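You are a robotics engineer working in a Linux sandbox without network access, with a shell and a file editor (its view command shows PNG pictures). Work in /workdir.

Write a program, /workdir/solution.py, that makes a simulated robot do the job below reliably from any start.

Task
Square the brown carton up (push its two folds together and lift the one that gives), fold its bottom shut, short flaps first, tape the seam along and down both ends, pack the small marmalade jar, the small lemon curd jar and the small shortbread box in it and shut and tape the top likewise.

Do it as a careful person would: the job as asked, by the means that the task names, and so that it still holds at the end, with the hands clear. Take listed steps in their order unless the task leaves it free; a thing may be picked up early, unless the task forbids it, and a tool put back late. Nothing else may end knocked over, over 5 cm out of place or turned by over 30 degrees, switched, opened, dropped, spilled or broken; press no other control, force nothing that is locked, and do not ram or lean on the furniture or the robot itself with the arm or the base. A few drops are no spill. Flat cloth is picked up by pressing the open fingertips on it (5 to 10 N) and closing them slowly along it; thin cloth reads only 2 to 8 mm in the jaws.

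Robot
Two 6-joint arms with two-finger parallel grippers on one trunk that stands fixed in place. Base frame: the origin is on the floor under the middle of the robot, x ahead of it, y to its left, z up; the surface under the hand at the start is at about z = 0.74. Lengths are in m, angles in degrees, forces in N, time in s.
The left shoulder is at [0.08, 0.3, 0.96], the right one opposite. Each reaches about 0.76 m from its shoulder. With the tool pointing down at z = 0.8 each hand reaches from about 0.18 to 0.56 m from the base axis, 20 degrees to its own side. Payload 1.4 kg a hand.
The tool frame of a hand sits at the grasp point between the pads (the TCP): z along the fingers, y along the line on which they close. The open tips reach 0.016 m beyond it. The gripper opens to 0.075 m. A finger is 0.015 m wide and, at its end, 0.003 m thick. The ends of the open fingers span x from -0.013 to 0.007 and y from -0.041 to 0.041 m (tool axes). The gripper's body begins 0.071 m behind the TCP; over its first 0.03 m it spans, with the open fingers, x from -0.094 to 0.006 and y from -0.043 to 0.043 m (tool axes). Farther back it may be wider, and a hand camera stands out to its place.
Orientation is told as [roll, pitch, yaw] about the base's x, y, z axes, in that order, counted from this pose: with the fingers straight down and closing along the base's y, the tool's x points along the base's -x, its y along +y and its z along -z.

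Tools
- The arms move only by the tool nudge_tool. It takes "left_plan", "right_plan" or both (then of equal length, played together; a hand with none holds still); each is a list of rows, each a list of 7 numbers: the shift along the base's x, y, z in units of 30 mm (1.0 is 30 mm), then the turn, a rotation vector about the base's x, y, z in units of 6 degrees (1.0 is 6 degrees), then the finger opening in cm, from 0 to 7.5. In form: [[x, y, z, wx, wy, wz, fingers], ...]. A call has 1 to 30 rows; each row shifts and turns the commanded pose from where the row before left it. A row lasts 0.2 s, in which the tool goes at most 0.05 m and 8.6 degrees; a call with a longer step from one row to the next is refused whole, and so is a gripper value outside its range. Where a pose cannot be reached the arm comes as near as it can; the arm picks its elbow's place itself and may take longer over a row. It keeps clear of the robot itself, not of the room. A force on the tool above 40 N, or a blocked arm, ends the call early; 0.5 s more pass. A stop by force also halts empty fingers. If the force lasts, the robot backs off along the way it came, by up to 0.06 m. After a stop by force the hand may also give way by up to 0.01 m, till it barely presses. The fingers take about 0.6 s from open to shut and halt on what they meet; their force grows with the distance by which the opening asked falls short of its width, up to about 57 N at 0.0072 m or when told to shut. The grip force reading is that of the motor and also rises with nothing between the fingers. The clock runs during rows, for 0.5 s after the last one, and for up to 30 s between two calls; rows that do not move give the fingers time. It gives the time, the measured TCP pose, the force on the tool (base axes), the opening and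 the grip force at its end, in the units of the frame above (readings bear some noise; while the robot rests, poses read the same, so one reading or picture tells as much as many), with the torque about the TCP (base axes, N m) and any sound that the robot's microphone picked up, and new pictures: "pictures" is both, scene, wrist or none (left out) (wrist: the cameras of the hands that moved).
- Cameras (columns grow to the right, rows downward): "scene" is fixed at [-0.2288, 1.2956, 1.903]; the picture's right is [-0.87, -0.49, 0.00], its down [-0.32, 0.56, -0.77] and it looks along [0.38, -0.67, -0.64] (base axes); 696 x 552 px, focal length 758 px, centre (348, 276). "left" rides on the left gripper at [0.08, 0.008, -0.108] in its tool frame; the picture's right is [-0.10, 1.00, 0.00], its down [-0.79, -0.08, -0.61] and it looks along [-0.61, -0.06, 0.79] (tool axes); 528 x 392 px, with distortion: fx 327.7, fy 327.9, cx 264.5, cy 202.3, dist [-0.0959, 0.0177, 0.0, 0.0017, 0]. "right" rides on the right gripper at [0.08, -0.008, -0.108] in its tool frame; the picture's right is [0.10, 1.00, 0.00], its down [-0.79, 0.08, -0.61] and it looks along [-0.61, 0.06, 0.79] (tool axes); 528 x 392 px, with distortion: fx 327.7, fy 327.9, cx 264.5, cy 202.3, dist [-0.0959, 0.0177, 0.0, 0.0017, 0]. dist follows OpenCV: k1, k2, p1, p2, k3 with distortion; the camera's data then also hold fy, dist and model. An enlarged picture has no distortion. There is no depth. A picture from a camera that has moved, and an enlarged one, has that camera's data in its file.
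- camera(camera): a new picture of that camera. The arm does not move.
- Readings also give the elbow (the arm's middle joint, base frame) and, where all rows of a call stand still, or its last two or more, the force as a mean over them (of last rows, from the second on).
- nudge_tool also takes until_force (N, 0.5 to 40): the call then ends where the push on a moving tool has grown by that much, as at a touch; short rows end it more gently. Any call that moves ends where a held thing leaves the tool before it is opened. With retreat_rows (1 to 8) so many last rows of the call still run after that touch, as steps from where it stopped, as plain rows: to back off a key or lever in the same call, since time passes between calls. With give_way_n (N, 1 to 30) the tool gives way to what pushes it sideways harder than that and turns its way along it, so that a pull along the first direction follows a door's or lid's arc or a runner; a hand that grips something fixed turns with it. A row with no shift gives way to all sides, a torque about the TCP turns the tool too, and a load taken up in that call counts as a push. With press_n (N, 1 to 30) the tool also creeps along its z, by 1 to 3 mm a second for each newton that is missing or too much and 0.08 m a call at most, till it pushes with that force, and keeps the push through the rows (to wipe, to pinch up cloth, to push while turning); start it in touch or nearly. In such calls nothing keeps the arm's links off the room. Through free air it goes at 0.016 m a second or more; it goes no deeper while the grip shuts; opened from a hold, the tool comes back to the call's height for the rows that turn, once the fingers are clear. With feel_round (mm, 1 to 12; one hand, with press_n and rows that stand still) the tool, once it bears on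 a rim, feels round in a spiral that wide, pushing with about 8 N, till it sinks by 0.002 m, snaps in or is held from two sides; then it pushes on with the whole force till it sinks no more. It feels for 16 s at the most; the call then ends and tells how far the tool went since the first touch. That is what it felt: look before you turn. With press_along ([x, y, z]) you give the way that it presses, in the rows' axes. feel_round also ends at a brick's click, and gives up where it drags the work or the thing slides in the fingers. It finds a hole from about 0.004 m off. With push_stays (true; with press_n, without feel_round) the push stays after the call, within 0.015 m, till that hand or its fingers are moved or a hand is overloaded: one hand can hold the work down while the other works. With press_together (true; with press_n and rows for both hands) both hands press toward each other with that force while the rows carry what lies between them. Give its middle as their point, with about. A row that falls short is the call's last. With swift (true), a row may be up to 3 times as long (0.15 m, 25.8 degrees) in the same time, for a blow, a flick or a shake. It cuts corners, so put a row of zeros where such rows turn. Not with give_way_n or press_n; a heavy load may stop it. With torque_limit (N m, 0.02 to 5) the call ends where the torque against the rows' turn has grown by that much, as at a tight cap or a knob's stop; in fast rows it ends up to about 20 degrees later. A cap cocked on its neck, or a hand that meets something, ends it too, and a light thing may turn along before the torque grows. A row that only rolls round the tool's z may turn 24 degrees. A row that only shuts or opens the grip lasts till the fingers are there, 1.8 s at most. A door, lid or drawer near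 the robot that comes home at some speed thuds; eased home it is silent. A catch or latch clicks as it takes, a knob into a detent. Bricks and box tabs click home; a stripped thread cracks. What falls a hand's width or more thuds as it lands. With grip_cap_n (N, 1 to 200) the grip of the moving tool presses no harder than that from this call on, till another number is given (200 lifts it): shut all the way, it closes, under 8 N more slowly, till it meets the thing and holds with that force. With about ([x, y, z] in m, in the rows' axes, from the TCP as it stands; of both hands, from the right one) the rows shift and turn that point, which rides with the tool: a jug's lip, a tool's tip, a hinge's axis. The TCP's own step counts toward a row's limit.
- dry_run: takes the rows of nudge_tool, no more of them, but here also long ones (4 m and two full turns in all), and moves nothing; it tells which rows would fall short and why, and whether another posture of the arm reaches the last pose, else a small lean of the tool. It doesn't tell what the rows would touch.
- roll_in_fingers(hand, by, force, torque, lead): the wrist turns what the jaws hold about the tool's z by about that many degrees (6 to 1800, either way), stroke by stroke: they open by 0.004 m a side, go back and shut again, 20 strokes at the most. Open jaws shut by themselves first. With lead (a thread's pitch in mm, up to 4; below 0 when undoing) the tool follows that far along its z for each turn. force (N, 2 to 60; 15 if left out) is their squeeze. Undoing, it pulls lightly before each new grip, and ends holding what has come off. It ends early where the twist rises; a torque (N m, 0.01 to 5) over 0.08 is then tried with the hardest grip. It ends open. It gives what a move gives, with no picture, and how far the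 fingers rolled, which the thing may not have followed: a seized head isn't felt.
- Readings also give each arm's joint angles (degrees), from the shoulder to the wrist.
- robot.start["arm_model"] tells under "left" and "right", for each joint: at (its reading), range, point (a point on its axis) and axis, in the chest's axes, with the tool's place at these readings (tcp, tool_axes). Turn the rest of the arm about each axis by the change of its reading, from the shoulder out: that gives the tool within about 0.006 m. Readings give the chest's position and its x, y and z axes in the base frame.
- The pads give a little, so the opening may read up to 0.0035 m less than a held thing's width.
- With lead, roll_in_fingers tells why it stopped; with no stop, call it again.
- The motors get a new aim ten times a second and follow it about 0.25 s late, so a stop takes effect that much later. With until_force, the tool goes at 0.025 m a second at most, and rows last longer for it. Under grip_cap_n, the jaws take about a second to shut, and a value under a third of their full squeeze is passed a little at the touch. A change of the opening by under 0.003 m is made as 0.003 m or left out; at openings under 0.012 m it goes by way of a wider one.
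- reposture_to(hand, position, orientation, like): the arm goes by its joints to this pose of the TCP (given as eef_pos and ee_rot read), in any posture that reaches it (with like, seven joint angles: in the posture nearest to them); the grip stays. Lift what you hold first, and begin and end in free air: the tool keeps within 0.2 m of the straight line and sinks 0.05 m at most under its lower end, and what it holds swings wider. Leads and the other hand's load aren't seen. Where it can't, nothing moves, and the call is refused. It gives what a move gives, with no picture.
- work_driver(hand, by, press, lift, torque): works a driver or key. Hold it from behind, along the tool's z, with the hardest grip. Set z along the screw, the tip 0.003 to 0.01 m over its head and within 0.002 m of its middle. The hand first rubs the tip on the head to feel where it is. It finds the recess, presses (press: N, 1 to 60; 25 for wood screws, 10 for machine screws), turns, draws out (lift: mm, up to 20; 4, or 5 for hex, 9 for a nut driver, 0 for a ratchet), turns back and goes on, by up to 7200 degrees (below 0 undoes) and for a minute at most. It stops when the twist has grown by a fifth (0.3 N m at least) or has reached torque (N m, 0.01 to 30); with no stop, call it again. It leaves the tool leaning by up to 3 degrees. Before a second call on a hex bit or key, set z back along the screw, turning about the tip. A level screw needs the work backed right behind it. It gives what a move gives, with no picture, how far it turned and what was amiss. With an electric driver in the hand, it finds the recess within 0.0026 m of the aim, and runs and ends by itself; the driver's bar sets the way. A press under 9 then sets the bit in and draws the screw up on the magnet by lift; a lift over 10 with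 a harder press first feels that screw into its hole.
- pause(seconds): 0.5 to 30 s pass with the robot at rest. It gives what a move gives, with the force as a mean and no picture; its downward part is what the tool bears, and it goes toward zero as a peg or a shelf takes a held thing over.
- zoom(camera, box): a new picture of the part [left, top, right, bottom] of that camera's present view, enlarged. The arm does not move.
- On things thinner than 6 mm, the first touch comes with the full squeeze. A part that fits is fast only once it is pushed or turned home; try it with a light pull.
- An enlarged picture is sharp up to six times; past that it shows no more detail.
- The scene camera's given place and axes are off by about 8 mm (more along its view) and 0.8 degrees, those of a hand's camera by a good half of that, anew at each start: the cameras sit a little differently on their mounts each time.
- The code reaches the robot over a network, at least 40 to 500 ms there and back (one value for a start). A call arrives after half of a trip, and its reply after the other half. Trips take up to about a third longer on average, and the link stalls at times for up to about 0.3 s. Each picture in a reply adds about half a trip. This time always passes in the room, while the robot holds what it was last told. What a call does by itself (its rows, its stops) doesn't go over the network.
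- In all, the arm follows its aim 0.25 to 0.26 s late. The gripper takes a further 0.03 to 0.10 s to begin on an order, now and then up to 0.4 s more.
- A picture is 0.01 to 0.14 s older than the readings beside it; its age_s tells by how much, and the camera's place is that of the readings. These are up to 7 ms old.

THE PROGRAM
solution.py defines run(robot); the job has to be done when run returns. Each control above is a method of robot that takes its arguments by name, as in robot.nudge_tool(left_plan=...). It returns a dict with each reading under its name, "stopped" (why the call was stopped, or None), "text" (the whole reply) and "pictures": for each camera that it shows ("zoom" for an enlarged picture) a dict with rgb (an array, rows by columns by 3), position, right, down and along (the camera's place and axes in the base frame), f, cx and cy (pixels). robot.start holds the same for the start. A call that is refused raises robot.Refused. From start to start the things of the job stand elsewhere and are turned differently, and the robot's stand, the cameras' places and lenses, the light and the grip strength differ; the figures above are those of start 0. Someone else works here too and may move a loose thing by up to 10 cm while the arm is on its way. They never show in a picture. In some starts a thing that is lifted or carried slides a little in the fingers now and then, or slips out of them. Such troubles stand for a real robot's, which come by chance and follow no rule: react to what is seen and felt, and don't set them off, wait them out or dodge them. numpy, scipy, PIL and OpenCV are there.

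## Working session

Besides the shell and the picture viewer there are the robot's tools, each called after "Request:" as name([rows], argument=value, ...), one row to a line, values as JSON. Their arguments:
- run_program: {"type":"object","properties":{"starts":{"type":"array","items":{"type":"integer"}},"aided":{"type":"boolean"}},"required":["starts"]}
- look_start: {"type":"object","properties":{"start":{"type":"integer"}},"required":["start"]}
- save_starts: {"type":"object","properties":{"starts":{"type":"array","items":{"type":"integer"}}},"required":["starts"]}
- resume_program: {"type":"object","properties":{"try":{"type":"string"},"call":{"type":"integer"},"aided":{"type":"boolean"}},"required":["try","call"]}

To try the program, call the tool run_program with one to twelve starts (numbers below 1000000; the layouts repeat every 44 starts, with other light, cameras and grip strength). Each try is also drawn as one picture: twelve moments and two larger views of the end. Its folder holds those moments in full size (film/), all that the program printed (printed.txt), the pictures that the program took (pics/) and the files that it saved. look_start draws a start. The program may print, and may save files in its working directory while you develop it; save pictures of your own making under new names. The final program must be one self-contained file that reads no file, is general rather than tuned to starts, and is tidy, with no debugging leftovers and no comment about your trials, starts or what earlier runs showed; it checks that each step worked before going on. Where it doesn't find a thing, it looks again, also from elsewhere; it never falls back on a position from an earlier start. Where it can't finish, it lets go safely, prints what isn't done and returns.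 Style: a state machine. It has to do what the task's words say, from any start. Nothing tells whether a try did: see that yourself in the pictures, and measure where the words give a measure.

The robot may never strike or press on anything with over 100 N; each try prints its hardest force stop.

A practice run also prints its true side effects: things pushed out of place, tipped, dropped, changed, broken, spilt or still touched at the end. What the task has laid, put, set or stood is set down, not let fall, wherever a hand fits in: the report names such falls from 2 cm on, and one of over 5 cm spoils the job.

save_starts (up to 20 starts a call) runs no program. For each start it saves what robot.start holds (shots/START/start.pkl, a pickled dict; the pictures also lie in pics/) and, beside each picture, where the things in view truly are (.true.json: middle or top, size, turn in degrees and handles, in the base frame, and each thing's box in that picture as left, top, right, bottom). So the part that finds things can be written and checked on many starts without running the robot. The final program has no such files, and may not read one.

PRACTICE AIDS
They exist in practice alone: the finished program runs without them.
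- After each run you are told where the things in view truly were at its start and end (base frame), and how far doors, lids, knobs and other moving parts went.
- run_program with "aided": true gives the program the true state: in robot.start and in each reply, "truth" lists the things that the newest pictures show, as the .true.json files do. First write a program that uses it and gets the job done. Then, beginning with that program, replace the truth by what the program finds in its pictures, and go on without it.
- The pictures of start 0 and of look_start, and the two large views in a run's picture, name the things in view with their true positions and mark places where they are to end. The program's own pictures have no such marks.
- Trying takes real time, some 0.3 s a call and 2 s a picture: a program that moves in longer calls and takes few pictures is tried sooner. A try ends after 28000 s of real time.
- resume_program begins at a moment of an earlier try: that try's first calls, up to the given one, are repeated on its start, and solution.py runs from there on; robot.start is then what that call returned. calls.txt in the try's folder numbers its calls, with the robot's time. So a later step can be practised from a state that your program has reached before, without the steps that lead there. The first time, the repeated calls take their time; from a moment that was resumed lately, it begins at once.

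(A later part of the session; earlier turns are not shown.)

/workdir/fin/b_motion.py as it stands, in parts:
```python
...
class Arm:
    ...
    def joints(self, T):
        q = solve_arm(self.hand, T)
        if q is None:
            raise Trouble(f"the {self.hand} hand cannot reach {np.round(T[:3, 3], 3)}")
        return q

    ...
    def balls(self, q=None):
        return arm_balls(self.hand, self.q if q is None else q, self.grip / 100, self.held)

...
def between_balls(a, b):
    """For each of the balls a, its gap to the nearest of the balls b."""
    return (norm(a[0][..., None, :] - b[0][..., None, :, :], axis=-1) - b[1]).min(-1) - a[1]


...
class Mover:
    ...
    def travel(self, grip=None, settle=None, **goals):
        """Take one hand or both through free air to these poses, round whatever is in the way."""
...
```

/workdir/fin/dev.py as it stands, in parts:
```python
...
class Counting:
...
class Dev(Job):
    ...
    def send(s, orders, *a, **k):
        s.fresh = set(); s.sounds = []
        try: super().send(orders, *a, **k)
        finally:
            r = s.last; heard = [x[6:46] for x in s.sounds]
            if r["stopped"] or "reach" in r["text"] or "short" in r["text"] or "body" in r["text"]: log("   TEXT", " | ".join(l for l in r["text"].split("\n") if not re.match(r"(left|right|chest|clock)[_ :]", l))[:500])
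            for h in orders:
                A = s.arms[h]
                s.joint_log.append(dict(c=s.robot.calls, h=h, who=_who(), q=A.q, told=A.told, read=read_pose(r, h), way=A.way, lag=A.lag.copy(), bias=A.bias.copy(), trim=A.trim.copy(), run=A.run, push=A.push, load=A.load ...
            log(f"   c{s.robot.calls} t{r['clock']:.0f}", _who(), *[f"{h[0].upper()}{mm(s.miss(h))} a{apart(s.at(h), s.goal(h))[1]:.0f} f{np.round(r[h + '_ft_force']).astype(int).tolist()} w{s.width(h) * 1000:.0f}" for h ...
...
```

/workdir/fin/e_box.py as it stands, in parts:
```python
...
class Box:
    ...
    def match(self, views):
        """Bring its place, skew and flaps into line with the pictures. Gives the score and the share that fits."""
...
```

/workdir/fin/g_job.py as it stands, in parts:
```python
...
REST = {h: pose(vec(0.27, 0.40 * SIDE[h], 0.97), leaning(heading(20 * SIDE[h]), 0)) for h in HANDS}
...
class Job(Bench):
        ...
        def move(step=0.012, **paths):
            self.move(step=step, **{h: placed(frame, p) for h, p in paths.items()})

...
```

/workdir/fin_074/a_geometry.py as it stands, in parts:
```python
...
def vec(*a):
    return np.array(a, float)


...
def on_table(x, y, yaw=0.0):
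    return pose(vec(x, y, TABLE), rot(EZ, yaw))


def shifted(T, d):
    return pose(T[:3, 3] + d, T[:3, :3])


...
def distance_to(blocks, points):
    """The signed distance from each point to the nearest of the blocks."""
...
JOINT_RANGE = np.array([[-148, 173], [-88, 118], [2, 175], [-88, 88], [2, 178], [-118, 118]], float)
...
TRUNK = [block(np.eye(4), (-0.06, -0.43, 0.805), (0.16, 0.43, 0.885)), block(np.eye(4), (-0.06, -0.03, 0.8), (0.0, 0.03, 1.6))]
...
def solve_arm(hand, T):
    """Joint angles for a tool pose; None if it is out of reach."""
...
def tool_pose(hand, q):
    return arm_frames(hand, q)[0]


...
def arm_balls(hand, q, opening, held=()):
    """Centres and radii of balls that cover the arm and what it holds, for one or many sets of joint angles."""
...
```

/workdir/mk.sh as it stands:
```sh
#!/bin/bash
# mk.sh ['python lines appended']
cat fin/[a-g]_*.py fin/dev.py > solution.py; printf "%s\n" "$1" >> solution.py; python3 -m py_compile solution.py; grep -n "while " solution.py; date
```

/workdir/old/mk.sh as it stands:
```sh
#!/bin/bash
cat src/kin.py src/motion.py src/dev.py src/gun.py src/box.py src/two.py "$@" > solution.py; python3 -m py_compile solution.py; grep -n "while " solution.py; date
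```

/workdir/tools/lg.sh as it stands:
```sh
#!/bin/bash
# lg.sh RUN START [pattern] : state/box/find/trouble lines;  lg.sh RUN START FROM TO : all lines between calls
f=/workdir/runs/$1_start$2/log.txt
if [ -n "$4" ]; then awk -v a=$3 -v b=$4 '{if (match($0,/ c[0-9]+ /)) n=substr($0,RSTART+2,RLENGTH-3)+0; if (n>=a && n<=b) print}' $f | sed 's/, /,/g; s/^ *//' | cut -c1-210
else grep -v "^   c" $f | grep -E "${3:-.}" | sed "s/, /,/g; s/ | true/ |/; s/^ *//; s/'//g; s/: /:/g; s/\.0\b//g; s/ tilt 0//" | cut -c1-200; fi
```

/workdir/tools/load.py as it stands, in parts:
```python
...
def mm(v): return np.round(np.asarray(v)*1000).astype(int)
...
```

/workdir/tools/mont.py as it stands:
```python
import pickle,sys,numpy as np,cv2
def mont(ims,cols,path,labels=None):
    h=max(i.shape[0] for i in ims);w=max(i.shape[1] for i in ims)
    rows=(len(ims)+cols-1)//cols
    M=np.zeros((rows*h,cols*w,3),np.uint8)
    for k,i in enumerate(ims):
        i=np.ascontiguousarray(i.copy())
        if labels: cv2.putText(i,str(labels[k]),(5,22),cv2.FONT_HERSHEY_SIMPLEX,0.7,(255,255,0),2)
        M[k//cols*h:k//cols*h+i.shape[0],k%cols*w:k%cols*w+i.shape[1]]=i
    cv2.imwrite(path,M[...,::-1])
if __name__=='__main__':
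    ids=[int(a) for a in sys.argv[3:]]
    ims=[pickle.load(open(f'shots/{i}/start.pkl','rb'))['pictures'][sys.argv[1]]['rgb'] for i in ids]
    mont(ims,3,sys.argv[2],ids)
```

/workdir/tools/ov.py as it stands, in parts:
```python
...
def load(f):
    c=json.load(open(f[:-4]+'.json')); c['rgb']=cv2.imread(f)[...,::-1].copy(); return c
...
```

```bash
cd /workdir && tools/lg.sh 077 14 | cut -c1-200
```

```text
== c0 t0 real0 survey
calibrate 4222 0.27 [[0.4,-1.5,1.9,-3.8,0.8,0.9],[-1.6,-0.8,1.1,-2.6,-5,1.6]]
== c31 t45 real90 make_room
FIND c33 tape gun [425,-378] -> [425,-380] 9 share 0.83 | [426,-386,769] 9 0
== c41 t60 real115 make_room
FIND c43 marmalade jar [264,289] -> [264,285] 0 share 0.84 | [257,288,771] 12 0
== c53 t78 real138 make_room
FIND c55 lemon curd jar [379,281] -> [381,281] 0 share 0.75 | [375,282,771] -25 0
== c65 t93 real160 make_room
FIND c67 shortbread box [471,-225] -> [474,-226] 5 share 0.77 | [470,-231,760] -174 0
== c75 t110 real187 push_leaflet
FIND c83 leaflet [559,94] -> [547,76] -16 share 0.83 | [0] None None
== c83 t124 real205 drag_flat
FIND c121 carton [249,3] -> [250,3] -119 share 0.38 | [282,63,742] -118 0
TEXT 
!! TROUBLE drag_flat a row fell short [drag_flat:1484,travel:549,move:524,send:1957]
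== c124 t178 real281 drag_flat
FIND c161 carton [250,3] -> [250,5] -120 share 0.36 | [282,63,742] -118 0
TEXT 
!! TROUBLE drag_flat a row fell short [drag_flat:1484,travel:549,move:524,send:1957]
== c164 t229 real350 drag_flat
FIND c201 carton [250,5] -> [250,3] -119 share 0.38 | [282,63,742] -118 0
FIND c209 carton [354,0] -> [360,13] -89 share 0.91 | [352,75,742] -89 0
== c209 t285 real423 square_up
FIND c211 carton [360,13] -> [360,12] -89 share 0.91 | [352,75,742] -89 0
BOX c232 exp[316,67][-89,11,4,1,0,0] est[315,67][-89,11,5,0,0,0] lying sc[0.92] 2s | M[353,60,813] yaw -89 wall 80.7 {l:0,r:0.1,f:0.2,b:0}
== c232 t320 real474 stand_up
BOX c243 exp[370,0][-85,11,5,0,0,0] est[386,5][-86,11,0,6,0,11]  sc[0.97] 4s | M[376,5,856] yaw -86 tilt 90 wall 81.2 {l:0,r:0.1,f:0.1,b:4.4}
== c243 t339 real498 fold_left
BOX c254 exp[386,-9][-86,0,53,6,0,11] est[392,-3][-90,8,6,2,1,8]  sc[0.93] 9s | M[380,-10,856] yaw -89 tilt 90 wall 80.8 {l:1.3,r:0.1,f:0.1,b:1.7}
!! TROUBLE fold_left the left flap has not folded [fold_left:1624]
== c256 t363 real532 take_stock
BOX c259 exp[392,-3][-90,8,6,2,1,8] est[394,-9][-90,9,3,5,4,7]  sc[0.94] 5s | M[380,-10,856] yaw -89 tilt 90 wall 80.8 {l:1.3,r:0.1,f:0.1,b:1.7}
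== c259 t366 real537 fold_left
BOX c265 exp[370,0][-85,9,3,5,4,0] est[373,9][-84,10,0,7,1,6]  sc[0.97] 1s | M[363,9,856] yaw -85 tilt 90 wall 82.4 {l:1.3,r:0.1,f:0.1,b:2.1}
BOX c275 exp[373,-4][-84,0,53,7,1,6] est[373,4][-87,5,51,6,0,8]  sc[0.93] 6s | M[362,3,856] yaw -85 tilt 90 wall 87.4 {l:51.8,r:0.1,f:-1.5,b:1.9}
== c275 t391 real575 crease_left
BOX c286 exp[373,4][-87,5,90,6,0,8] est[373,6][-88,5,88,7,2,8]  sc[0.94] 4s | M[362,6,856] yaw -87 tilt 90 wall 87.1 {l:108,r:0.1,f:-1.4,b:1.9}
== c286 t408 real596 fold_right
BOX c293 exp[373,0][-88,5,88,7,2,0] est[376,17][-91,5,88,5,3,3]  sc[0.96] 1s | M[364,8,856] yaw -88 tilt 90 wall 87.1 {l:107.2,r:0.1,f:-1.4,b:-0.2}
BOX c302 exp[371,-50][-70,5,88,88,3,40] est[371,-44][-65,3,94,112,3,48]  sc[0.94] 4s | M[353,-48,856] yaw -72 tilt 90 wall 89.2 {l:94.1,r:86.7,f:-1.4,b:42.7}
== c302 t432 real632 fold_long
!! TROUBLE fold_long the back flap does not go down [fold_long:1701]
== c315 t464 real672 take_stock
BOX c321 exp[371,-44][-65,3,94,112,90,25] est[302,-39][-65,-2,94,85,56,25]  sc[0.93,0.9] 12s | M[294,-41,856] yaw -65 tilt 90 wall 88.4 {l:94.2,r:85.7,f:51.8,b:22}
== c321 t469 real684 fold_right
BOX c329 exp[370,0][-85,-2,94,85,56,0] est[360,7][-84,1,28,81,40,0]  sc[0.92] 4s | M[362,0,868] yaw -84 tilt 101 wall 88 {l:94,r:85.3,f:51.3,b:13.9}
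BOX c338 exp[371,-50][-70,1,28,88,40,40] est[373,-51][-70,1,39,91,57,46]  sc[0.97] 5s | M[360,-56,856] yaw -71 tilt 90 wall 87.2 {l:94,r:88.5,f:53,b:43.1}
== c338 t498 real728 fold_long
BOX c352 exp[373,-51][-70,1,39,91,90,90] est[343,-49][-57,1,25,0,74,31]  sc[0.97] 6s | M[320,-73,859] yaw -68 tilt 90 wall 88.3 {l:147,r:86,f:52.6,b:22.7}
!! TROUBLE fold_long the long flaps are not both down [fold_long:1707]
== c357 t536 real787 take_stock
BOX c360 exp[343,-49][-57,1,25,0,74,31] est[326,-63][-68,3,91,58,54,26]  sc[0.92] 5s | M[315,-67,856] yaw -67 tilt 90 wall 88.4 {l:94.2,r:85.7,f:52.1,b:22.4}
== c360 t539 real792 fold_right
BOX c366 exp[370,0][-85,3,91,58,54,0] est[367,20][-88,3,29,57,64,0]  sc[0.93] 3s | M[368,10,868] yaw -84 tilt 101 wall 88.1 {l:94,r:85.4,f:51.2,b:14.9}
BOX c375 exp[371,-50][-70,3,29,88,64,40] est[378,-35][-71,0,42,92,56,47]  sc[0.97] 5s | M[368,-40,857] yaw -70 tilt 90 wall 87.2 {l:93.9,r:88.5,f:52.6,b:45}
== c375 t565 real833 fold_long
BOX c389 exp[378,-35][-71,0,42,92,90,90] est[375,-35][-72,0,42,92,93,92]  sc[0.95] 5s | M[364,-42,856] yaw -70 tilt 90 wall 87.4 {l:93.9,r:90,f:90.3,b:82.7}
== c389 t588 real870 take_gun
FIND c391 tape gun [360,-420] -> [361,-419] 71 share 0.74 | [358,-429,769] 70 0
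== c398 t606 real898 tape
== c417 t653 real980 take_stock
BARE 1 0 [np.float64(0),np.float64(0)]
BOX c420 exp[375,-35][108,0,92,42,92,93] est[378,-41][109,1,90,90,90,90]  sc[0.91] 7s | M[366,-42,856] yaw -70 tilt 90 wall 87.2 {l:93.8,r:89.9,f:90.2,b:88}
== c420 t658 real987 steer
BARE 1 0 [np.float64(0),np.float64(0)]
BOX c428 exp[344,0][182,1,90,90,90,90] est[347,2][180,1,90,90,90,90]  sc[0.91] 5s | M[337,-3,856] yaw 3 tilt 90 wall 87.2 {l:93.8,r:89.9,f:90.2,b:88}
== c428 t671 real1004 steer
BARE 1 0 [np.float64(0),np.float64(0)]
BOX c436 exp[344,0][272,1,90,90,90,90] est[354,3][260,1,90,90,90,90]  sc[0.88] 5s | M[340,-4,856] yaw 82 tilt 90 wall 87.3 {l:93.6,r:89.9,f:90.2,b:88}
== c436 t684 real1023 steer
BARE 1 0 [np.float64(0),np.float64(0)]
BOX c444 exp[344,0][272,1,90,90,90,90] est[354,8][266,2,90,90,90,90]  sc[0.88] 5s | M[340,0,856] yaw 87 tilt 90 wall 87.3 {l:93.5,r:89.9,f:90.2,b:87.9}
== c444 t695 real1039 steer
BARE 1 0 [np.float64(0),np.float64(0)]
BOX c452 exp[371,-50][290,2,90,90,90,90] est[375,-48][295,2,90,90,90,90]  sc[0.84] 4s | M[365,-53,856] yaw 116 tilt 90 wall 87.2 {l:93.5,r:89.9,f:90.2,b:87.9}
== c452 t707 real1056 take_gun
FIND c454 tape gun [361,-419] -> [363,-420] 70 share 0.76 | [360,-429,769] 70 0
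!! TROUBLE take_gun stopped in row 1 (right hand):the held thing left the tool [take_gun:1717,move:524,send:1957,send:502]
== c464 t726 real1076 find_slipped
FIND c466 tape gun [369,-413] -> [363,-430] 67 share 0.74 | [370,-442,769] 70 0
== c466 t728 real1079 take_stock
BARE 1 0 [np.float64(0),np.float64(0)]
BOX c469 exp[375,-48][295,2,90,90,90,90] est[376,-48][294,4,90,90,90,90]  sc[0.85] 5s | M[365,-53,856] yaw 116 tilt 90 wall 87.2 {l:93.5,r:89.9,f:90.2,b:87.9}
== c469 t730 real1083 take_gun
FIND c471 tape gun [363,-430] -> [372,-433] 70 share 0.77 | [370,-442,769] 70 0
BARE 1 0 [np.float64(0)]
BOX c478 exp[376,-48][294,4,90,90,90,90] est[376,-55][296,4,90,90,90,90]  sc[0.8] 1s | M[365,-53,856] yaw 116 tilt 90 wall 87.2 {l:93.5,r:89.9,f:90.2,b:87.9}
== c481 t752 real1119 tape
== c501 t800 real1199 inspect_seam
BARE 2 0 [np.float64(0),np.float64(0)]
BOX c504 exp[376,-55][296,4,90,90,90,90] est[374,-50][295,3,90,90,90,90]  sc[0.84] 7s | M[363,-54,856] yaw 116 tilt 90 wall 87.2 {l:93.4,r:89.8,f:90.1,b:88.6}
== c504 t804 real1207 steer
BARE 2 0 [np.float64(0),np.float64(0)]
BOX c512 exp[379,0][268,3,90,90,90,90] est[389,3][274,8,90,90,90,90]  sc[0.91] 5s | M[374,-3,856] yaw 95 tilt 90 wall 87.2 {l:93.4,r:89.8,f:90.1,b:88.6}
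== c512 t816 real1221 roll_over
BOX c522 exp[372,-1][274,0,0,0,0,0] est[361,-8][276,2,2,5,2,4] lying sc[0.93] 4s | M[398,-7,814] yaw 97 wall 87.2 {l:0,r:-0.1,f:1,b:5.8}
== c522 t833 real1242 stand_up
BOX c536 exp[370,0][-85,2,2,5,2,4] est[370,0][-86,2,1,5,0,1]  sc[0.92] 6s | M[360,-2,789] yaw 95 tilt 88 wall 87.2 {l:0,r:-0.1,f:1,b:-1}
== c536 t857 real1275 pack
FIND c538 shortbread box [500,-420] -> [499,-416] -119 share 0.63 | [494,-429,760] -119 0
BOX c544 exp[370,0][-86,2,1,5,0,1] est[369,0][-85,2,5,5,0,3]  sc[0.95] 1s | M[360,-2,789] yaw 95 tilt 88 wall 87.2 {l:0,r:-0.1,f:1,b:-1}
BOX c555 exp[369,0][-85,2,5,5,0,3] est[380,1][-82,2,1,4,5,2]  sc[0.83] 4s | M[370,-2,789] yaw 99 tilt 91 wall 87.2 {l:0,r:-0.1,f:1,b:-1}
== c555 t890 real1314 pack
FIND c557 lemon curd jar [380,360] -> [384,361] 180 share 0.63 | [377,365,771] -26 0
BOX c563 exp[380,1][-82,2,1,4,5,2] est[379,7][-83,-4,6,0,6,3]  sc[0.93] 1s | M[370,-2,789] yaw 99 tilt 91 wall 87.2 {l:0,r:-0.1,f:1,b:-1}
BOX c574 exp[379,7][-83,-4,6,0,6,3] est[378,-1][-82,0,2,7,1,4]  sc[0.8] 4s | M[368,-2,789] yaw 99 tilt 89 wall 87.2 {l:0,r:-0.1,f:1,b:-1}
== c574 t918 real1351 pack
FIND c576 marmalade jar [260,360] -> [254,357] -150 share 0.77 | [248,359,771] 103 0
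BOX c582 exp[378,-1][-82,0,2,7,1,4] est[378,5][-82,-5,0,0,0,3]  sc[0.88] 1s | M[368,-2,789] yaw 99 tilt 89 wall 87.2 {l:0,r:-0.1,f:1,b:-1}
BOX c593 exp[378,5][-82,-5,0,0,0,3] est[377,0][-82,0,0,6,0,5]  sc[0.8] 5s | M[368,-2,789] yaw 99 tilt 89 wall 87.2 {l:0,r:-1.4,f:1,b:-1}
== c593 t946 real1390 fold_left
BOX c601 exp[370,0][-85,0,0,6,0,0] est[378,2][-84,2,3,6,4,0]  sc[0.82] 1s | M[370,-1,789] yaw 96 tilt 91 wall 87.2 {l:0,r:-1.4,f:1,b:-3.3}
BOX c610 exp[378,1][-84,0,53,6,4,0] est[378,-3][-85,-1,42,6,0,4]  sc[0.84] 6s | M[368,-2,789] yaw 96 tilt 89 wall 87.2 {l:0,r:46.7,f:1,b:-1.3}
== c610 t973 real1432 crease_left
BOX c619 exp[378,-3][-85,-1,90,6,0,4] est[380,-3][-85,-1,58,7,0,4]  sc[0.85] 5s | M[369,-4,788] yaw 96 tilt 89 wall 87.2 {l:0,r:59.7,f:1,b:-1.3}
!! TROUBLE crease_left the left flap springs back [crease_left:1638]
== end 1449
```

```bash
cd /workdir && cat tools/load.py | head -40; cat > /tmp/a1.py <<'E'
exec(open('/workdir/tools/load.py').read())
for run,calls in (('077_start34',(335,336,339)),('077_start14',(122,123,162,163)),('077_start36',(243,244,254,255,317))):
    L=pickle.load(open(f'/workdir/runs/{run}/joints.pkl','rb'))
    for e in L:
        if e['c'] in calls:
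            qt=solve_arm(e['h'],e['told'])
            b=arm_balls(e['h'],np.array(e['q']),.075); d=distance_to(TRUNK,b[0])-b[1]
            print(run,e['c'],e['h'],e['who'],'n',e['n'],'q',np.round(e['q']),'joints',e['joints'],'pos',mm(e['read'][:3,3]),'trunk',round(d.min()*1000),d.argmin())
print(JOINT_RANGE.T)
E
python3 /tmp/a1.py
```

```text
import glob,pickle,sys,os,time,json
src=''.join(open(f).read() for f in sorted(glob.glob('/workdir/fin/[a-z]_*.py')))
exec(compile(src,'fin','exec'),globals())
np.set_printoptions(precision=3,suppress=True,linewidth=200); cv2.setNumThreads(1)
def log(*a): print(*a)
def mm(v): return np.round(np.asarray(v)*1000).astype(int)
sys.path.insert(0,'/workdir/tools')
from mont import mont
def survey(n,run='069',cal=True):
    d=glob.glob(f'/workdir/runs/{run}_start{n}')[0]; D=pickle.load(open(d+'/survey.pkl','rb')); start=pickle.load(open(f'/workdir/shots/{n}/start.pkl','rb'))
    arms={h:Arm(h,start) for h in HANDS}; V=[]
    fs=sorted(f for f in glob.glob(d+'/pics/*.png') if '/000_' not in f)
    V+=[View(arms[h],arms[OTHER[h]],start['pictures'][h]) for h in HANDS]
    for k in range(0,len(D['data']),2):
        for h,way,c in D['data'][k:k+2]: arms[h].way=way; arms[h].q=arms[h].joints(camera_pose(c)@inv(arms[h].mount))
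        for (h,way,c),f in zip(D['data'][k:k+2],fs[k:k+2]):
            assert h in f; V.append(View(arms[h],arms[OTHER[h]],dict(c,rgb=cv2.imread(f)[...,::-1].copy())))
    pts=None
    if cal:
        f=f'/tmp/cal{run}_{n}.pkl'
        if cal=='new' or not os.path.exists(f):
            pts=calibrate(arms,V); pickle.dump((pts,[v.q for v in V],{h:(a.offset,a.mount_error) for h,a in arms.items()}),open(f,'wb'))
        pts,qs,c=pickle.load(open(f,'rb'))
        for h in HANDS: arms[h].offset,arms[h].mount_error=c[h]
        for v,q in zip(V,qs): v.q=q; v.locate()
    return arms,V,D['truth'],pts
def fr(t): return on_table(*t['centre'][:2],t.get('yaw',0))
def tint(arms,V):
    for a in arms.values():
        P=GRID[60:120,80:240]+EZ*TABLE
        H=np.vstack([v.sample(v.hues(),P)[v.sample(v.free,P)>0] for v in V if v.arm is a]); a.tint=a.tint+np.median(H[np.abs(H).max(1)<.15],0)
def true_poses(tr,n):
    c=tr.get('brown carton') or [t for f in glob.glob(f'/workdir/shots/{n}/pics/*.true.json') for t in json.load(open(f))['things'] if t['name']=='brown carton']
    if isinstance(c,list): c=c[0] if c else None
    a,b=np.array(tr['brown carton left wall']['centre']),np.array(tr['brown carton back wall']['centre']); u=unit((b-a)*LEVEL)
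    C=(a+b)/2+u*.015
    return {'carton':on_table(C[0],C[1],azimuth(u)),'gun':fr(tr['red tape gun']),'short':fr(tr['small shortbread box']),'marm':fr(tr['small marmalade jar']),'lemon':fr(tr['small lemon curd jar'])}
def draw(v,parts):
    im=v.rgb.copy()
    for c,_ in parts: cv2.polylines(im,[outline(v.project(c))],True,(0,255,255),1,cv2.LINE_AA,shift=3)
077_start34 335 left travel:549<withdraw:1913 n 11 q [-25.   1. 106.  73.  90.  -5.] joints [-24.7, -1.4, 0.0, 107.6, 70.8, 91.2, -8.7] pos [269 407 971] trunk 115 0
077_start34 336 left travel:549<look:1095 n 6 q [-25. -43. 130.  80.  90.  -0.] joints [-24.6, -44.9, 0.0, 131.4, 77.5, 91.4, -3.3] pos [147 347 979] trunk 81 14
077_start34 339 left travel:549<look:1095 n 6 q [-25. -42. 130.  80.  90.   0.] joints [-24.1, -43.2, 0.0, 131.4, 77.7, 91.5, -2.7] pos [147 346 976] trunk 79 14
077_start14 122 left travel:549<drag_flat:1484 n 20 q [ 38.  13. 138.  13.  71. -49.] joints [37.8, 13.9, 0.0, 135.8, 17.0, 69.4, -50.4] pos [271 103 793] trunk 51 27
077_start14 122 right travel:549<drag_flat:1484 n 20 q [ 45.   6. 145.  11.  73. -40.] joints [47.1, 6.6, 0.0, 143.5, 13.5, 77.9, -41.4] pos [ 233 -104  798] trunk 8 10
077_start14 123 right travel:549<withdraw:1913 n 15 q [-25.   1. 106.  73.  90.  -5.] joints [-22.8, 0.2, 0.0, 107.4, 73.4, 94.7, -8.1] pos [ 259 -406  968] trunk 115 14
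077_start14 162 left travel:549<drag_flat:1484 n 20 q [ 37.  11. 138.  13.  68. -50.] joints [36.2, 12.7, 0.0, 136.3, 16.5, 67.1, -50.7] pos [274 102 799] trunk 55 24
077_start14 162 right travel:549<drag_flat:1484 n 20 q [ 46.   8. 143.  11.  73. -40.] joints [48.0, 8.7, 0.0, 142.0, 13.3, 77.9, -41.2] pos [234 -97 794] trunk 10 10
077_start14 163 right travel:549<withdraw:1913 n 15 q [-25.   1. 106.  73.  90.  -5.] joints [-23.1, 1.3, 0.0, 104.8, 74.9, 95.0, -6.1] pos [ 264 -408  975] trunk 115 14
077_start36 243 right tape:1746<<module>:74 n 10 q [ 61. -16. 139. -33. 130. -30.] joints [61.0, -15.4, 0.0, 138.9, -32.9, 133.1, -32.4] pos [ 352  -43 1091] trunk 133 47
077_start36 244 left tape:1748<<module>:74 n 10 q [ 44.   9. 113.  28.  75. -24.] joints [43.3, 10.4, 0.0, 110.8, 31.3, 75.9, -21.7] pos [321  19 913] trunk 120 20
077_start36 254 left travel:549<withdraw:1913 n 15 q [-25.   1. 106.  73.  90.  -5.] joints [-37.4, 13.3, 0.0, 103.5, 78.9, 91.5, -11.1] pos [227 444 941] trunk 115 0
077_start36 255 right travel:549<look:1095 n 10 q [ 41. -21.  97.  81.  90.  -0.] joints [41.3, -21.2, 0.0, 96.3, 82.9, 87.6, -2.4] pos [ 203 -167 1088] trunk 156 57
077_start36 255 left travel:549<look:1095 n 10 q [50. -8. 87. 78. 90. -0.] joints [46.6, -10.0, 0.0, 97.0, 85.9, 87.2, 2.6] pos [ 191  146 1049] trunk 164 57
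077_start36 317 left tape:1748<<module>:74 n 10 q [ 45.  17. 101.  44.  78. -26.] joints [44.8, 18.0, 0.0, 99.5, 46.9, 78.5, -23.7] pos [313  26 909] trunk 113 15
[[-148.  -88.    2.  -88.    2. -118.]
 [ 173.  118.  175.   88.  178.  118.]]
```

```bash
cd /workdir && sed -i 's/ if not re.match(r"(left|right|chest|clock)\[_ :\]", l))\[:500\])/ if not re.match(r"(left_|right_|chest|clock)", l))[:600])/' fin/dev.py && grep -c '(left_|right_|chest|clock)' fin/dev.py && cat > exp/l1.py <<'E'
def run(robot):
    J = Dev(Counting(robot)); J.before = 0
    def txt(tag):
        print(tag, J.last["stopped"], " | ".join(l for l in J.last["text"].split("\n") if not re.match(r"(left_|right_|chest|clock)", l))[:700])
    def go(tag, f):
        try: f()
        except Trouble as t: print("TROUBLE", t)
        txt(tag)
    go("rest", lambda: J.travel(**REST))
    go("look", lambda: J.travel(left=tool_pose("left", vec(-25,-43,130,80,90,0))))
    go("look2", lambda: J.travel(left=tool_pose("left", vec(-25,-50,135,80,90,0))))
    go("rest", lambda: J.travel(**REST))
    T = shifted(tool_pose("right", vec(45,6,145,11,73,-40)), vec(-.005,0,0.01))
    go("drag", lambda: J.travel(grip=0, right=T))
    go("rest", lambda: J.travel(**REST))
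    L = tool_pose("left", vec(44,9,113,28,75,-24)); R = tool_pose("right", vec(61,-16,139,-33,130,-30))
    go("hold", lambda: J.travel(grip=4.6, left=L))
    go("gun", lambda: J.travel(grip=2.2, right=R))
    print("gap", between_balls(J.arms["left"].balls(), J.arms["right"].balls()).min())
    F = on_table(.355, -.047, -70)
    go("away", lambda: J.move(step=0.04, deg=8, left=[L, *(shifted(L, F[:3, :3] @ way) for way in (vec(-0.03, 0, 0.02), vec(-0.16, 0, 0.06)))]))
    print(J.last["text"])
E
./mk.sh "$(cat exp/l1.py)"
```

```text
1
872:    It is TALL while it stands on its unfolded top flaps and LOW once its bottom is shut. Lying, it has its back wall uppermost.
1728:        """Lay a strip up the right end and along the seam while the left hand holds the carton, and cut it beyond the left end."""
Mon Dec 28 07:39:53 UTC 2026
```

Request:
run_program(starts=[29], aided=true)

```text
start 29: the program ran to its end; ended at 24 s after 9 calls; force stops 0; side effects: none; picture: runs/078_start29/film.png
truly, at the start (base frame, m): brown carton middle [0.406, -0.091, 0.742], turned -14.0 degrees; small marmalade jar middle [0.455, 0.123, 0.771], turned -119.0 degrees; brown carton inside top [0.396, -0.129, 0.813], turned -14.0 degrees; small lemon curd jar middle [0.59, 0.207, 0.771], turned -41.0 degrees; small shortbread box middle [0.445, -0.327, 0.76], turned 15.0 degrees; brown carton left bottom flap middle [0.358, -0.159, 0.748], turned to 0.0 degrees (shut 90.0, open 0.0); brown carton front bottom flap middle [0.386, -0.17, 0.742], turned to 0.0 degrees (shut 90.0, open 0.0); brown carton left wall middle [0.377, -0.084, 0.748], turned to 2.0 degrees (shut 90.0, open 0.0); brown carton back bottom flap middle [0.522, -0.204, 0.751],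 turned to 0.0 degrees (shut 90.0, open 0.0); brown carton left top flap middle [0.396, -0.008, 0.748], turned to 0.0 degrees (shut 90.0, open 0.0); brown carton back wall middle [0.542, -0.125, 0.751], turned to 178.0 degrees (shut 90.0, open 0.0); brown carton front top flap middle [0.426, -0.012, 0.742], turned to 0.0 degrees (shut 90.0, open 0.0); brown carton back top flap middle [0.562, -0.046, 0.751], turned to 0.0 degrees (shut 90.0, open 0.0); brown carton right top flap middle [0.59, -0.057, 0.744], turned to -0.0 degrees (shut 90.0, open 0.0); red tape gun middle [0.537, -0.508, 0.769], turned 13.0 degrees
truly, at the end (base frame, m): small marmalade jar middle [0.455, 0.123, 0.771], turned -119.0 degrees; brown carton inside top [0.396, -0.129, 0.813], turned -14.0 degrees; small lemon curd jar middle [0.59, 0.207, 0.771], turned -41.0 degrees; small shortbread box middle [0.445, -0.327, 0.76], turned 15.0 degrees; brown carton left top flap middle [0.396, -0.008, 0.748], turned to 0.0 degrees (shut 90.0, open 0.0); brown carton left wall middle [0.377, -0.084, 0.748], turned to 2.0 degrees (shut 90.0, open 0.0); brown carton front top flap middle [0.426, -0.012, 0.742], turned to 0.0 degrees (shut 90.0, open 0.0); brown carton left bottom flap middle [0.358, -0.159, 0.748], turned to 0.0 degrees (shut 90.0, open 0.0); brown carton front bottom flap middle [0.386, -0.17, 0.742], turned to 0.0 degrees (shut 90.0, open 0.0); brown carton back wall middle [0.542, -0.125, 0.751], turned to 178.0 degrees (shut 90.0, open 0.0); brown carton back bottom flap middle [0.522, -0.204, 0.751], turned to 0.0 degrees (shut 90.0, open 0.0); brown carton back top flap middle [0.562, -0.046, 0.751], turned to 0.0 degrees (shut 90.0, open 0.0); brown carton right top flap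 middle [0.59, -0.057, 0.744], turned to -0.0 degrees (shut 90.0, open 0.0)
truly, parts that move: brown carton left bottom flap turns from 90 (shut) to 0 (open) degrees: 0 at the start, 0 to 0 on the way, 0 at the end; brown carton front bottom flap turns from 90 (shut) to 0 (open) degrees: 0 at the start, 0 to 0 on the way, 0 at the end; brown carton left wall turns from 90 (shut) to 0 (open) degrees: 2 at the start, 2 to 2 on the way, 2 at the end; brown carton back bottom flap turns from 90 (shut) to 0 (open) degrees: 0 at the start, 0 to 0 on the way, 0 at the end; brown carton left top flap turns from 90 (shut) to 0 (open) degrees: 0 at the start, 0 to 0 on the way, 0 at the end; brown carton back wall turns from 90 (shut) to 0 (open) degrees: 178 at the start, 178 to 178 on the way, 178 at the end; brown carton front top flap turns from 90 (shut) to 0 (open) degrees: 0 at the start, 0 to 0 on the way, 0 at the end; brown carton back top flap turns from 90 (shut) to 0 (open) degrees: 0 at the start, 0 to 0 on the way, 0 at the end
 joints allow a turn about the tool's z of: [120.0, -130.0] | right joints allow a turn about the tool's z of: [130.0, -120.0]
look None left joints allow a turn about the tool's z of: [20.0, -30.0]
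TROUBLE a row fell short
look2 None left hand out of reach, approached as far as the arm can: row 1 (row 1: the arm would meet the robot's body; short by 0.02 m and 1.0 degrees) | left joints allow a turn about the tool's z of: [20.0, -30.0]
rest None left joints allow a turn about the tool's z of: [120.0, -130.0] | right joints allow a turn about the tool's z of: [130.0, -120.0]
TROUBLE a row fell short
drag None right hand out of reach, approached as far as the arm can: row 16 (row 16: the arm would meet the robot's body; short by 0.015 m and 5.0 degrees) | right joints allow a turn about the tool's z of: [170.0, -50.0]
rest None left joints allow a turn about the tool's z of: [120.0, -130.0] | right joints allow a turn about the tool's z of: [130.0, -120.0]
hold None left joints allow a turn about the tool's z of: [90.0, -150.0]
TROUBLE stopped in row 22 (left hand): the arm was blocked (arm near the other arm)
gun stopped in row 22 (left hand): the arm was blocked (arm near the other arm); the commanded pose is now the measured one right hand out of reach, approached as far as the arm can: row 22 (row 22: the arm would meet the other arm; short by 0.014 m and 0.0 degrees) | right joints allow a turn about the tool's z of: [140.0, -80.0] | stops so far: 1 | stopped in row 22 (left hand): the arm was blocked (arm near the other arm); the commanded pose is now the measured one
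gap 0.03797793656430069
away None left joints allow a turn about the tool's z of: [70.0, -180.0] | stops so far: 1
clock: 24.4
left_eef_pos: [0.2679, 0.1575, 0.9777]
left_ee_rot: [1.0, -35.2, -72.4]
left_ft_force: [2.2, -3.7, 3.0]
left_wrist_torque: [0.05, -0.15, 0.16]
left_gripper_width: 0.046
left_grasp_force: 0.2
left_joint angles: [24.8, -22.1, 0.0, 125.7, 50.2, 65.6, -41.5]
left_elbow: [-0.012, 0.333, 1.2049]
right_eef_pos: [0.3499, -0.0888, 1.0864]
right_ee_rot: [-87.8, -58.1, 109.1]
right_ft_force: [1.5, 4.6, 1.8]
right_wrist_torque: [0.05, -0.11, -0.13]
right_gripper_width: 0.0221
right_grasp_force: 0.0
right_joint angles: [53.8, -27.6, 0.0, 146.3, -27.3, 122.9, -31.1]
right_elbow: [0.0, -0.3831, 1.194]
left joints allow a turn about the tool's z of: [70.0, -180.0]
chest position: [0.0, -0.0, 0.9597]
chest axes: [[1.0, 0.0, 0.0], [0.0, 1.0, 0.0], [0.0, 0.0, 1.0]]
stops so far: 1
```

```bash
cd /workdir && tools/lg.sh 077 14 236 275 | cut -c1-190; sed -n '/^def on_short_flap/,/^def /p;/^def creasing/,/^def /p;/^def on_front_flap/,/^def /p;/^def across_seam/,/^def /p;/^def pinching/,/^def /p;/^def on_flap/,/^def /p' fin/e_box.py
```

```text
c236 t328 stand_up:1545<<module>:74 R[4,7,8] a1 f[-5,-7,2] w60 
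c237 t330 fingers:564<pinch:1565 R[12,18,27] a5 f[-2,-3,3] w3 
c238 t332 stand_up:1552<<module>:74 R[10,-3,9] a3 f[-6,-3,-5] w3 
c239 t335 stand_up:1553<<module>:74 R[19,8,30] a7 f[-10,-3,-2] w3 
c240 t336 settle:560<stand_up:1554 R[9,5,22] a4 f[4,-1,10] w3 
c241 t338 plant:1578<stand_up:1556 R[12,4,20] a4 f[9,-2,15] w3 
c242 t339 travel:549<look:1095 L[10,-4,-3] a2 f[-3,4,-5] w75 
BOX c243 exp[370,0][-85,11,5,0,0,0] est[386,5][-86,11,0,6,0,11]  sc[0.97] 4s | true M[376,5,856] yaw -86.0 tilt 90 wall 81.2 {'l': 0.0,'r': 0.1,'f': 0.1,'b': 4.4}
== c243 t339 real498 fold_left
c244 t342 travel:549<fold_left:1616 L[-12,0,-13] a3 f[0,-1,4] w0 
c245 t342 settle:560<travel:553 L[-6,0,-10] a1 f[2,2,-4] w0 
c246 t343 settle:560<travel:553 L[1,0,-2] a1 f[1,0,-5] w0 
c247 t347 fold_left:1618<<module>:74 L[57,39,45] a15 f[-6,16,12] w0 
c248 t349 fold_left:1619<<module>:74 L[7,1,2] a2 f[7,-3,2] w0 
c249 t350 unpinch:1571<fold_left:1621 R[17,-13,20] a6 f[4,-3,9] w3 
c250 t351 fingers:564<unpinch:1572 R[4,-2,12] a2 f[-2,-2,2] w60 
c251 t355 travel:549<look:1095 R[-5,-3,-3] a1 f[5,3,5] w75 
c252 t357 travel:549<look:1095 L[4,-3,3] a2 f[1,1,-4] w75 
BOX c254 exp[386,-9][-86,0,53,6,0,11] est[392,-3][-90,8,6,2,1,8]  sc[0.93] 9s | true M[380,-10,856] yaw -89.0 tilt 90 wall 80.8 {'l': 1.3,'r': 0.1,'f': 0.1,'b': 1.7}
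!! TROUBLE fold_left the left flap has not folded ['fold_left:1624']
c255 t361 travel:549<withdraw:1913 R[1,-2,1] a2 f[0,1,4] w75 
c256 t363 travel:549<withdraw:1913 L[-9,2,5] a3 f[1,-1,3] w75 
== c256 t363 real532 take_stock
c257 t366 travel:549<look:1095 R[-5,9,3] a3 f[2,0,-5] w75 L[-3,-2,-5] a2 f[1,1,-4] w75 
BOX c259 exp[392,-3][-90,8,6,2,1,8] est[394,-9][-90,9,3,5,4,7]  sc[0.94] 5s | true M[380,-10,856] yaw -89.0 tilt 90 wall 80.8 {'l': 1.3,'r': 0.1,'f': 0.1,'b': 1.7}
== c259 t366 real537 fold_left
c260 t369 travel:549<hold_back_flap:1589 R[0,-1,2] a1 f[1,1,4] w60 
c261 t370 hold_back_flap:1590<fold_left:1604 R[-1,-2,-1] a0 f[0,-2,4] w60 
c262 t372 fingers:564<pinch:1565 R[1,-1,-1] a1 f[-2,-1,3] w3 
c263 t373 hold_back_flap:1593<fold_left:1604 R[3,-2,0] a1 f[-10,-5,-2] w3 
c264 t374 plant:1578<fold_left:1606 R[5,-3,-1] a1 f[11,3,12] w3 
BOX c265 exp[370,0][-85,9,3,5,4,0] est[373,9][-84,10,0,7,1,6]  sc[0.97] 1s | true M[363,9,856] yaw -85.0 tilt 90 wall 82.4 {'l': 1.3,'r': 0.1,'f': 0.1,'b': 2.1}
c266 t378 travel:549<fold_left:1616 L[1,7,-7] a1 f[-1,-1,3] w0 
c267 t378 settle:560<travel:553 L[5,7,0] a1 f[3,1,-3] w0 
c268 t379 settle:560<travel:553 L[0,2,-1] a0 f[3,1,-4] w0 
c269 t383 fold_left:1618<<module>:74 L[-4,4,-6] a1 f[-7,3,1] w0 
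c270 t385 fold_left:1619<<module>:74 L[5,4,0] a1 f[4,-3,0] w0 
c271 t386 unpinch:1571<fold_left:1621 R[6,-2,0] a1 f[8,0,4] w3 
c272 t387 fingers:564<unpinch:1572 R[1,2,-1] a0 f[6,2,2] w60 
c273 t391 travel:549<look:1095 R[-4,1,-3] a1 f[4,1,5] w75 L[6,6,0] a2 f[2,0,-3] w75 
BOX c275 exp[373,-4][-84,0,53,7,1,6] est[373,4][-87,5,51,6,0,8]  sc[0.93] 6s | true M[362,3,856] yaw -85.0 tilt 90 wall 87.4 {'l': 51.8,'r': 0.1,'f': -1.5,'b': 1.9}
== c275 t391 real575 crease_left
def on_flap(side, along, radius, angle, gap):
    """A point on a folded flap: so far along its hinge, so far from it, and so far off its outer face."""
    hinge = -INWARD[side] * vec(LONG, SHORT, 0) - EZ * 0.004 * abs(INWARD[side][0])
    return hinge + along + radius * pushing(side, angle - 90) - gap * pushing(side, angle)


def pinching(along, radius, slant, angle):
def pinching(along, radius, slant, angle):
    """The pinch on the back flap, folded by this angle, for the hand on whose side the place `along` lies."""
    return pose(on_flap("back", EX * along, radius, angle, 0), rot(EX, angle) @ leaning(-np.sign(along) * EX, slant))


def on_short_flap(hand, angle, force=0.0, gap=0.0, along=0.0):
def on_short_flap(hand, angle, force=0.0, gap=0.0, along=0.0):
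    """Shut fingertips on the short flap on this hand's side, so far from its middle toward the back wall."""
    s, early = SIDE[hand], np.interp(angle, (55, 105), (1, 0))
    along = EY * (along - 0.005 * (1 - early))
    R = rot(EX, 5 + 5 * early) @ leaning(s * heading(s * (12 + 8 * early)), np.interp(angle, (0, 90, 138), (52, 46, 31)))
    return tip(on_flap(hand, along, 0.058, angle, 0.006 + gap), R), force * pushing(hand, angle)


def creasing(angle, force=0.0, aside=0 * EZ):
def creasing(angle, force=0.0, aside=0 * EZ):
    """One fingertip on the left flap and the other outside the left wall, so that the flap can be squeezed right round."""
    p = on_flap("left", -0.04 * EY, np.interp(angle, (110, 150), (0.048, 0.044)), angle, 0.003)
    opening = p[0] + LONG + np.interp(angle, (100, 135, 165), (0.014, 0.008, 0.002))
    return tip(p - EX * opening / 2 + aside, leaning(EY, 3)), -EZ * force, round(opening * 100, 2)


def on_front_flap(angle, force=0.0, gap=0.0):
def on_front_flap(angle, force=0.0, gap=0.0):
    return tip(on_flap("front", 0.01 * EX, 0.055, angle, 0.006 + gap), leaning(heading(150), 50)), force * pushing("front", angle)


def across_seam(angle, roll=0.0, slant=52.0, gap=0.0):
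def across_seam(angle, roll=0.0, slant=52.0, gap=0.0):
    """One fingertip on the back flap; with that flap down, the other lies on the front flap."""
    R = rot(EX, roll) @ leaning(EX, slant)
    return tip(on_flap("back", -0.062 * EX, 0.05, angle, 0.0035 + gap) - R[:, 1] * 0.0245, R)


def round_corner(hand, bearing, diagonal, height, gap, cramp):
```

```bash
cd /workdir && sed -n '1,95p' fin/e_box.py; sed -n '40,80p' tools/load.py
```

```text
# ---------------------------------------------------------------- the squared carton

LONG, SHORT, FLAP = 0.102, 0.072, 0.071
TALL, LOW = 0.162, 0.0945
INWARD = {"left": EX, "right": -EX, "front": EY, "back": -EY}


class Box:
    """The squared carton. Its frame has x along the seam, z out of the end being worked on, and its origin between that end's hinges.

    It is TALL while it stands on its unfolded top flaps and LOW once its bottom is shut. Lying, it has its back wall uppermost.
    """

    def __init__(self, place, depth, lying, skew=0.0):
        self.place, self.depth, self.lying, self.skew = vec(*place), depth, lying, skew
        self.flaps = dict.fromkeys(INWARD, 0.0)
        self.taped, self.strips, self.sealed = {"left": False, "right": False}, 0, False

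    def numbers(self):
        return vec(*self.place, self.skew, *self.flaps.values())

    def take(self, numbers):
        self.place, self.skew, self.flaps = numbers[:3], numbers[3], dict(zip(INWARD, np.maximum(numbers[4:], 0)))

    def swap_ends(self):
        """Count the left end as the right one, and the front as the back."""
        self.take(self.numbers()[[0, 1, 2, 3, 5, 4, 7, 6]] + 180 * np.eye(8)[2])
        self.taped = dict(zip(("right", "left"), (self.taped["left"], self.taped["right"])))

    def frame(self, place=None, skew=None):
        ground, skew = on_table(*(self.place if place is None else place)), self.skew if skew is None else skew
        return ground @ (pose(EZ * (0.002 + SHORT * cos(skew)), rot(EX, 90)) if self.lying else pose(EZ * self.depth))

    def back_frame(self):
        """The frame that it would have if it were pushed square with its back wall held."""
        return self.frame() @ pose(SHORT * vec(sin(self.skew), cos(self.skew) - 1, 0))

    def middle(self):
        return apply(self.frame(), EZ * (0.03 - self.depth / 2))

    def shape(self, numbers):
        """The outer faces of each wall and its flap, and the floor unless one can see through."""
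        T, length, width = self.frame(numbers[:3], numbers[3]), EX * (LONG + 0.002), heading(90 - numbers[3]) * (SHORT + 0.002)
        faces = []
        for middle, half, sunk, angle in zip((-length, length, -width, width), (-width, width, length, -length), (0.004, 0.004, 0, 0), np.maximum(numbers[4:], 0)):
            hinge = np.array([middle - half, middle + half]) - EZ * sunk
            flap = FLAP * (unit(vec(-half[1], half[0], 0)) * sin(angle) + EZ * cos(angle))
            faces += [np.vstack([hinge, hinge - EZ * (self.depth - sunk)]), np.vstack([hinge, hinge + flap])]
        floor = [np.vstack([faces[0][2:], faces[2][2:]])] * (self.depth == LOW or not self.lying)
        return [(apply(T, face), "card") for face in faces + floor]

    def blocks(self):
        half = vec(LONG + 0.002 + SHORT * abs(sin(self.skew)), SHORT + 0.002, 0)
        blocks = [block(self.frame(), -half - EZ * self.depth, half)]
        for (a, b, c, _), _ in self.shape(self.numbers())[1::2]:
            blocks.append(block(pose(a, aim(c - a, b - a)), (0, -0.003, 0), (norm(b - a), 0.003, FLAP)))
        return blocks

    def bare_length(self, views):
        """How much of the seam has, in all these pictures, the same colour as the card beside it."""
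        along, contrasts = np.arange(-0.088, 0.089, 0.008), []
        points = apply(self.frame(), [[(x, y, 0.002) for x in along] for y in (-0.012, -0.008, 0.008, 0.012, -0.044, -0.038, 0.038, 0.044)])
        for view in views:
            light = np.log(view.sample(cv2.blur(view.rgb, (3, 3)), points) + 4)
            contrasts.append(norm(np.median(light[:4], 0) - light[4:].mean(0), axis=1))
        return 0.008 * (np.max(contrasts, 0) < 0.06).sum()

    def match(self, views):
        """Bring its place, skew and flaps into line with the pictures. Gives the score and the share that fits."""
        numbers, _ = fit(views, self.shape, self.numbers(), (0.025, 0.025, 10, 0, 0, 0, 0, 0))
        if self.strips:
            numbers[4:] = 90
        elif not self.lying:
            for i, expected in zip(range(4, 8), self.flaps.values()):
                trials = [np.where(np.arange(8) == i, angle, numbers) for angle in (expected, *range(0, 101, 8))]
                numbers = max(trials, key=lambda trial: agreement(views, self.shape(trial))[0] - 4 * abs(trial[i] - expected))
        numbers, score = fit(views, self.shape, numbers, (0.008, 0.008, 4, 1, 0, 0, 0, 0) if self.strips else (0.008, 0.008, 4, 5, 6, 6, 6, 6))
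        self.take(numbers)
        return score


# ---------------------------------------------------------------- how the hands meet the carton, in its frame


def pushing(side, angle):
    """The direction in which a flap, folded by this angle, is pushed further."""
    return INWARD[side] * cos(angle) - EZ * sin(angle)


def on_flap(side, along, radius, angle, gap):
    """A point on a folded flap: so far along its hinge, so far from it, and so far off its outer face."""
    hinge = -INWARD[side] * vec(LONG, SHORT, 0) - EZ * 0.004 * abs(INWARD[side][0])
    return hinge + along + radius * pushing(side, angle - 90) - gap * pushing(side, angle)
    for c,_ in parts: cv2.polylines(im,[outline(v.project(c))],True,(0,255,255),1,cv2.LINE_AA,shift=3)
    return im
import types
_m=types.ModuleType('sol'); sys.modules['sol']=_m
for _c in (Arm,Thing,Box,View): setattr(_m,_c.__name__,_c)
def views(run,lo=0,hi=9999):
    """the Views of a dev run, by call number"""
    d=f'/workdir/runs/{run}'; S=pickle.load(open(d+'/shots.pkl','rb')); fs=sorted((f for f in glob.glob(d+'/pics/*.png') if '/000_' not in f and 'zoom' not in f and 'scene' not in f),key=lambda f:int(os.path.basename(f).split('_')[0]))[-len(S):]
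    out={}
    for (n,h,P,K,q,free,tint_),f in zip(S,fs):
        if not lo<=n<=hi: continue
        assert h in f; v=View.__new__(View); v.rgb=cv2.undistort(cv2.imread(f)[...,::-1].copy(),K,np.array([-0.0959,0.0177,0,0.0017,0]) if 0 else np.array(_dist(f),float))
        v.pose,v.lens,v.q,v.maps,v.n,v.hand=P,K,q,{},n,h; v.free=np.unpackbits(free).reshape(v.rgb.shape[:2]); v.arm=types.SimpleNamespace(tint=tint_,hand=h); out[n]=v
    return out
def _dist(f):
    j=json.load(open(f[:-4]+'.json')); return j.get('dist') or j['camera']['dist']
def job(run,call):
    class R: Refused=KeyError
    r=R(); r.start=pickle.load(open('/workdir/shots/1/start.pkl','rb')); J=Job(r); J.__dict__.update(pickle.load(open(f'/workdir/runs/{run}/st_{call}.pkl','rb'))); return J
def boxat(run,call): return pickle.load(open(f'/workdir/runs/{run}/box_{call}.pkl','rb'))
def show(ims,cols=3,scale=.85): mont([cv2.resize(i,None,fx=scale,fy=scale) for i in ims],cols,'/workdir/view/m.png')
def flatten(v,T,xs=(-.16,.16),ys=(-.08,.08),res=.0007):
    """the top of a box with frame T, ends folded out, as seen in view v"""
    X,Y=np.meshgrid(np.arange(*xs,res),np.arange(ys[1],ys[0],-res)); e=LONG+.003
    P=np.stack([np.clip(X,-e,e),Y,.002-np.maximum(np.abs(X)-e,0)],-1)
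    return cv2.remap(v.rgb,np.float32(v.project(apply(T,P))),None,cv2.INTER_CUBIC)
def plot(X,title,xr,yr,w=660,h=200):
    im=np.full((h,w,3),255,np.uint8); f=lambda x,y:(int((x-xr[0])/(xr[1]-xr[0])*w),int((yr[1]-y)/(yr[1]-yr[0])*h))
    for y in np.linspace(*yr,5): cv2.line(im,f(xr[0],y),f(xr[1],y),(200,200,200))
    for x in range(0,int(xr[1]),100): cv2.line(im,f(x,yr[0]),f(x,yr[1]),(220,220,220))
    for k,c in zip(range(1,X.shape[1]),((255,0,0),(0,160,0),(0,0,255),(200,0,200),(0,180,180),(0,0,0))):
        for a,b in zip(X,X[1:]): cv2.line(im,f(a[0],a[k]),f(b[0],b[k]),c,1,cv2.LINE_AA)
    cv2.putText(im,title,(5,15),0,.5,(0,0,0),1); return im
```

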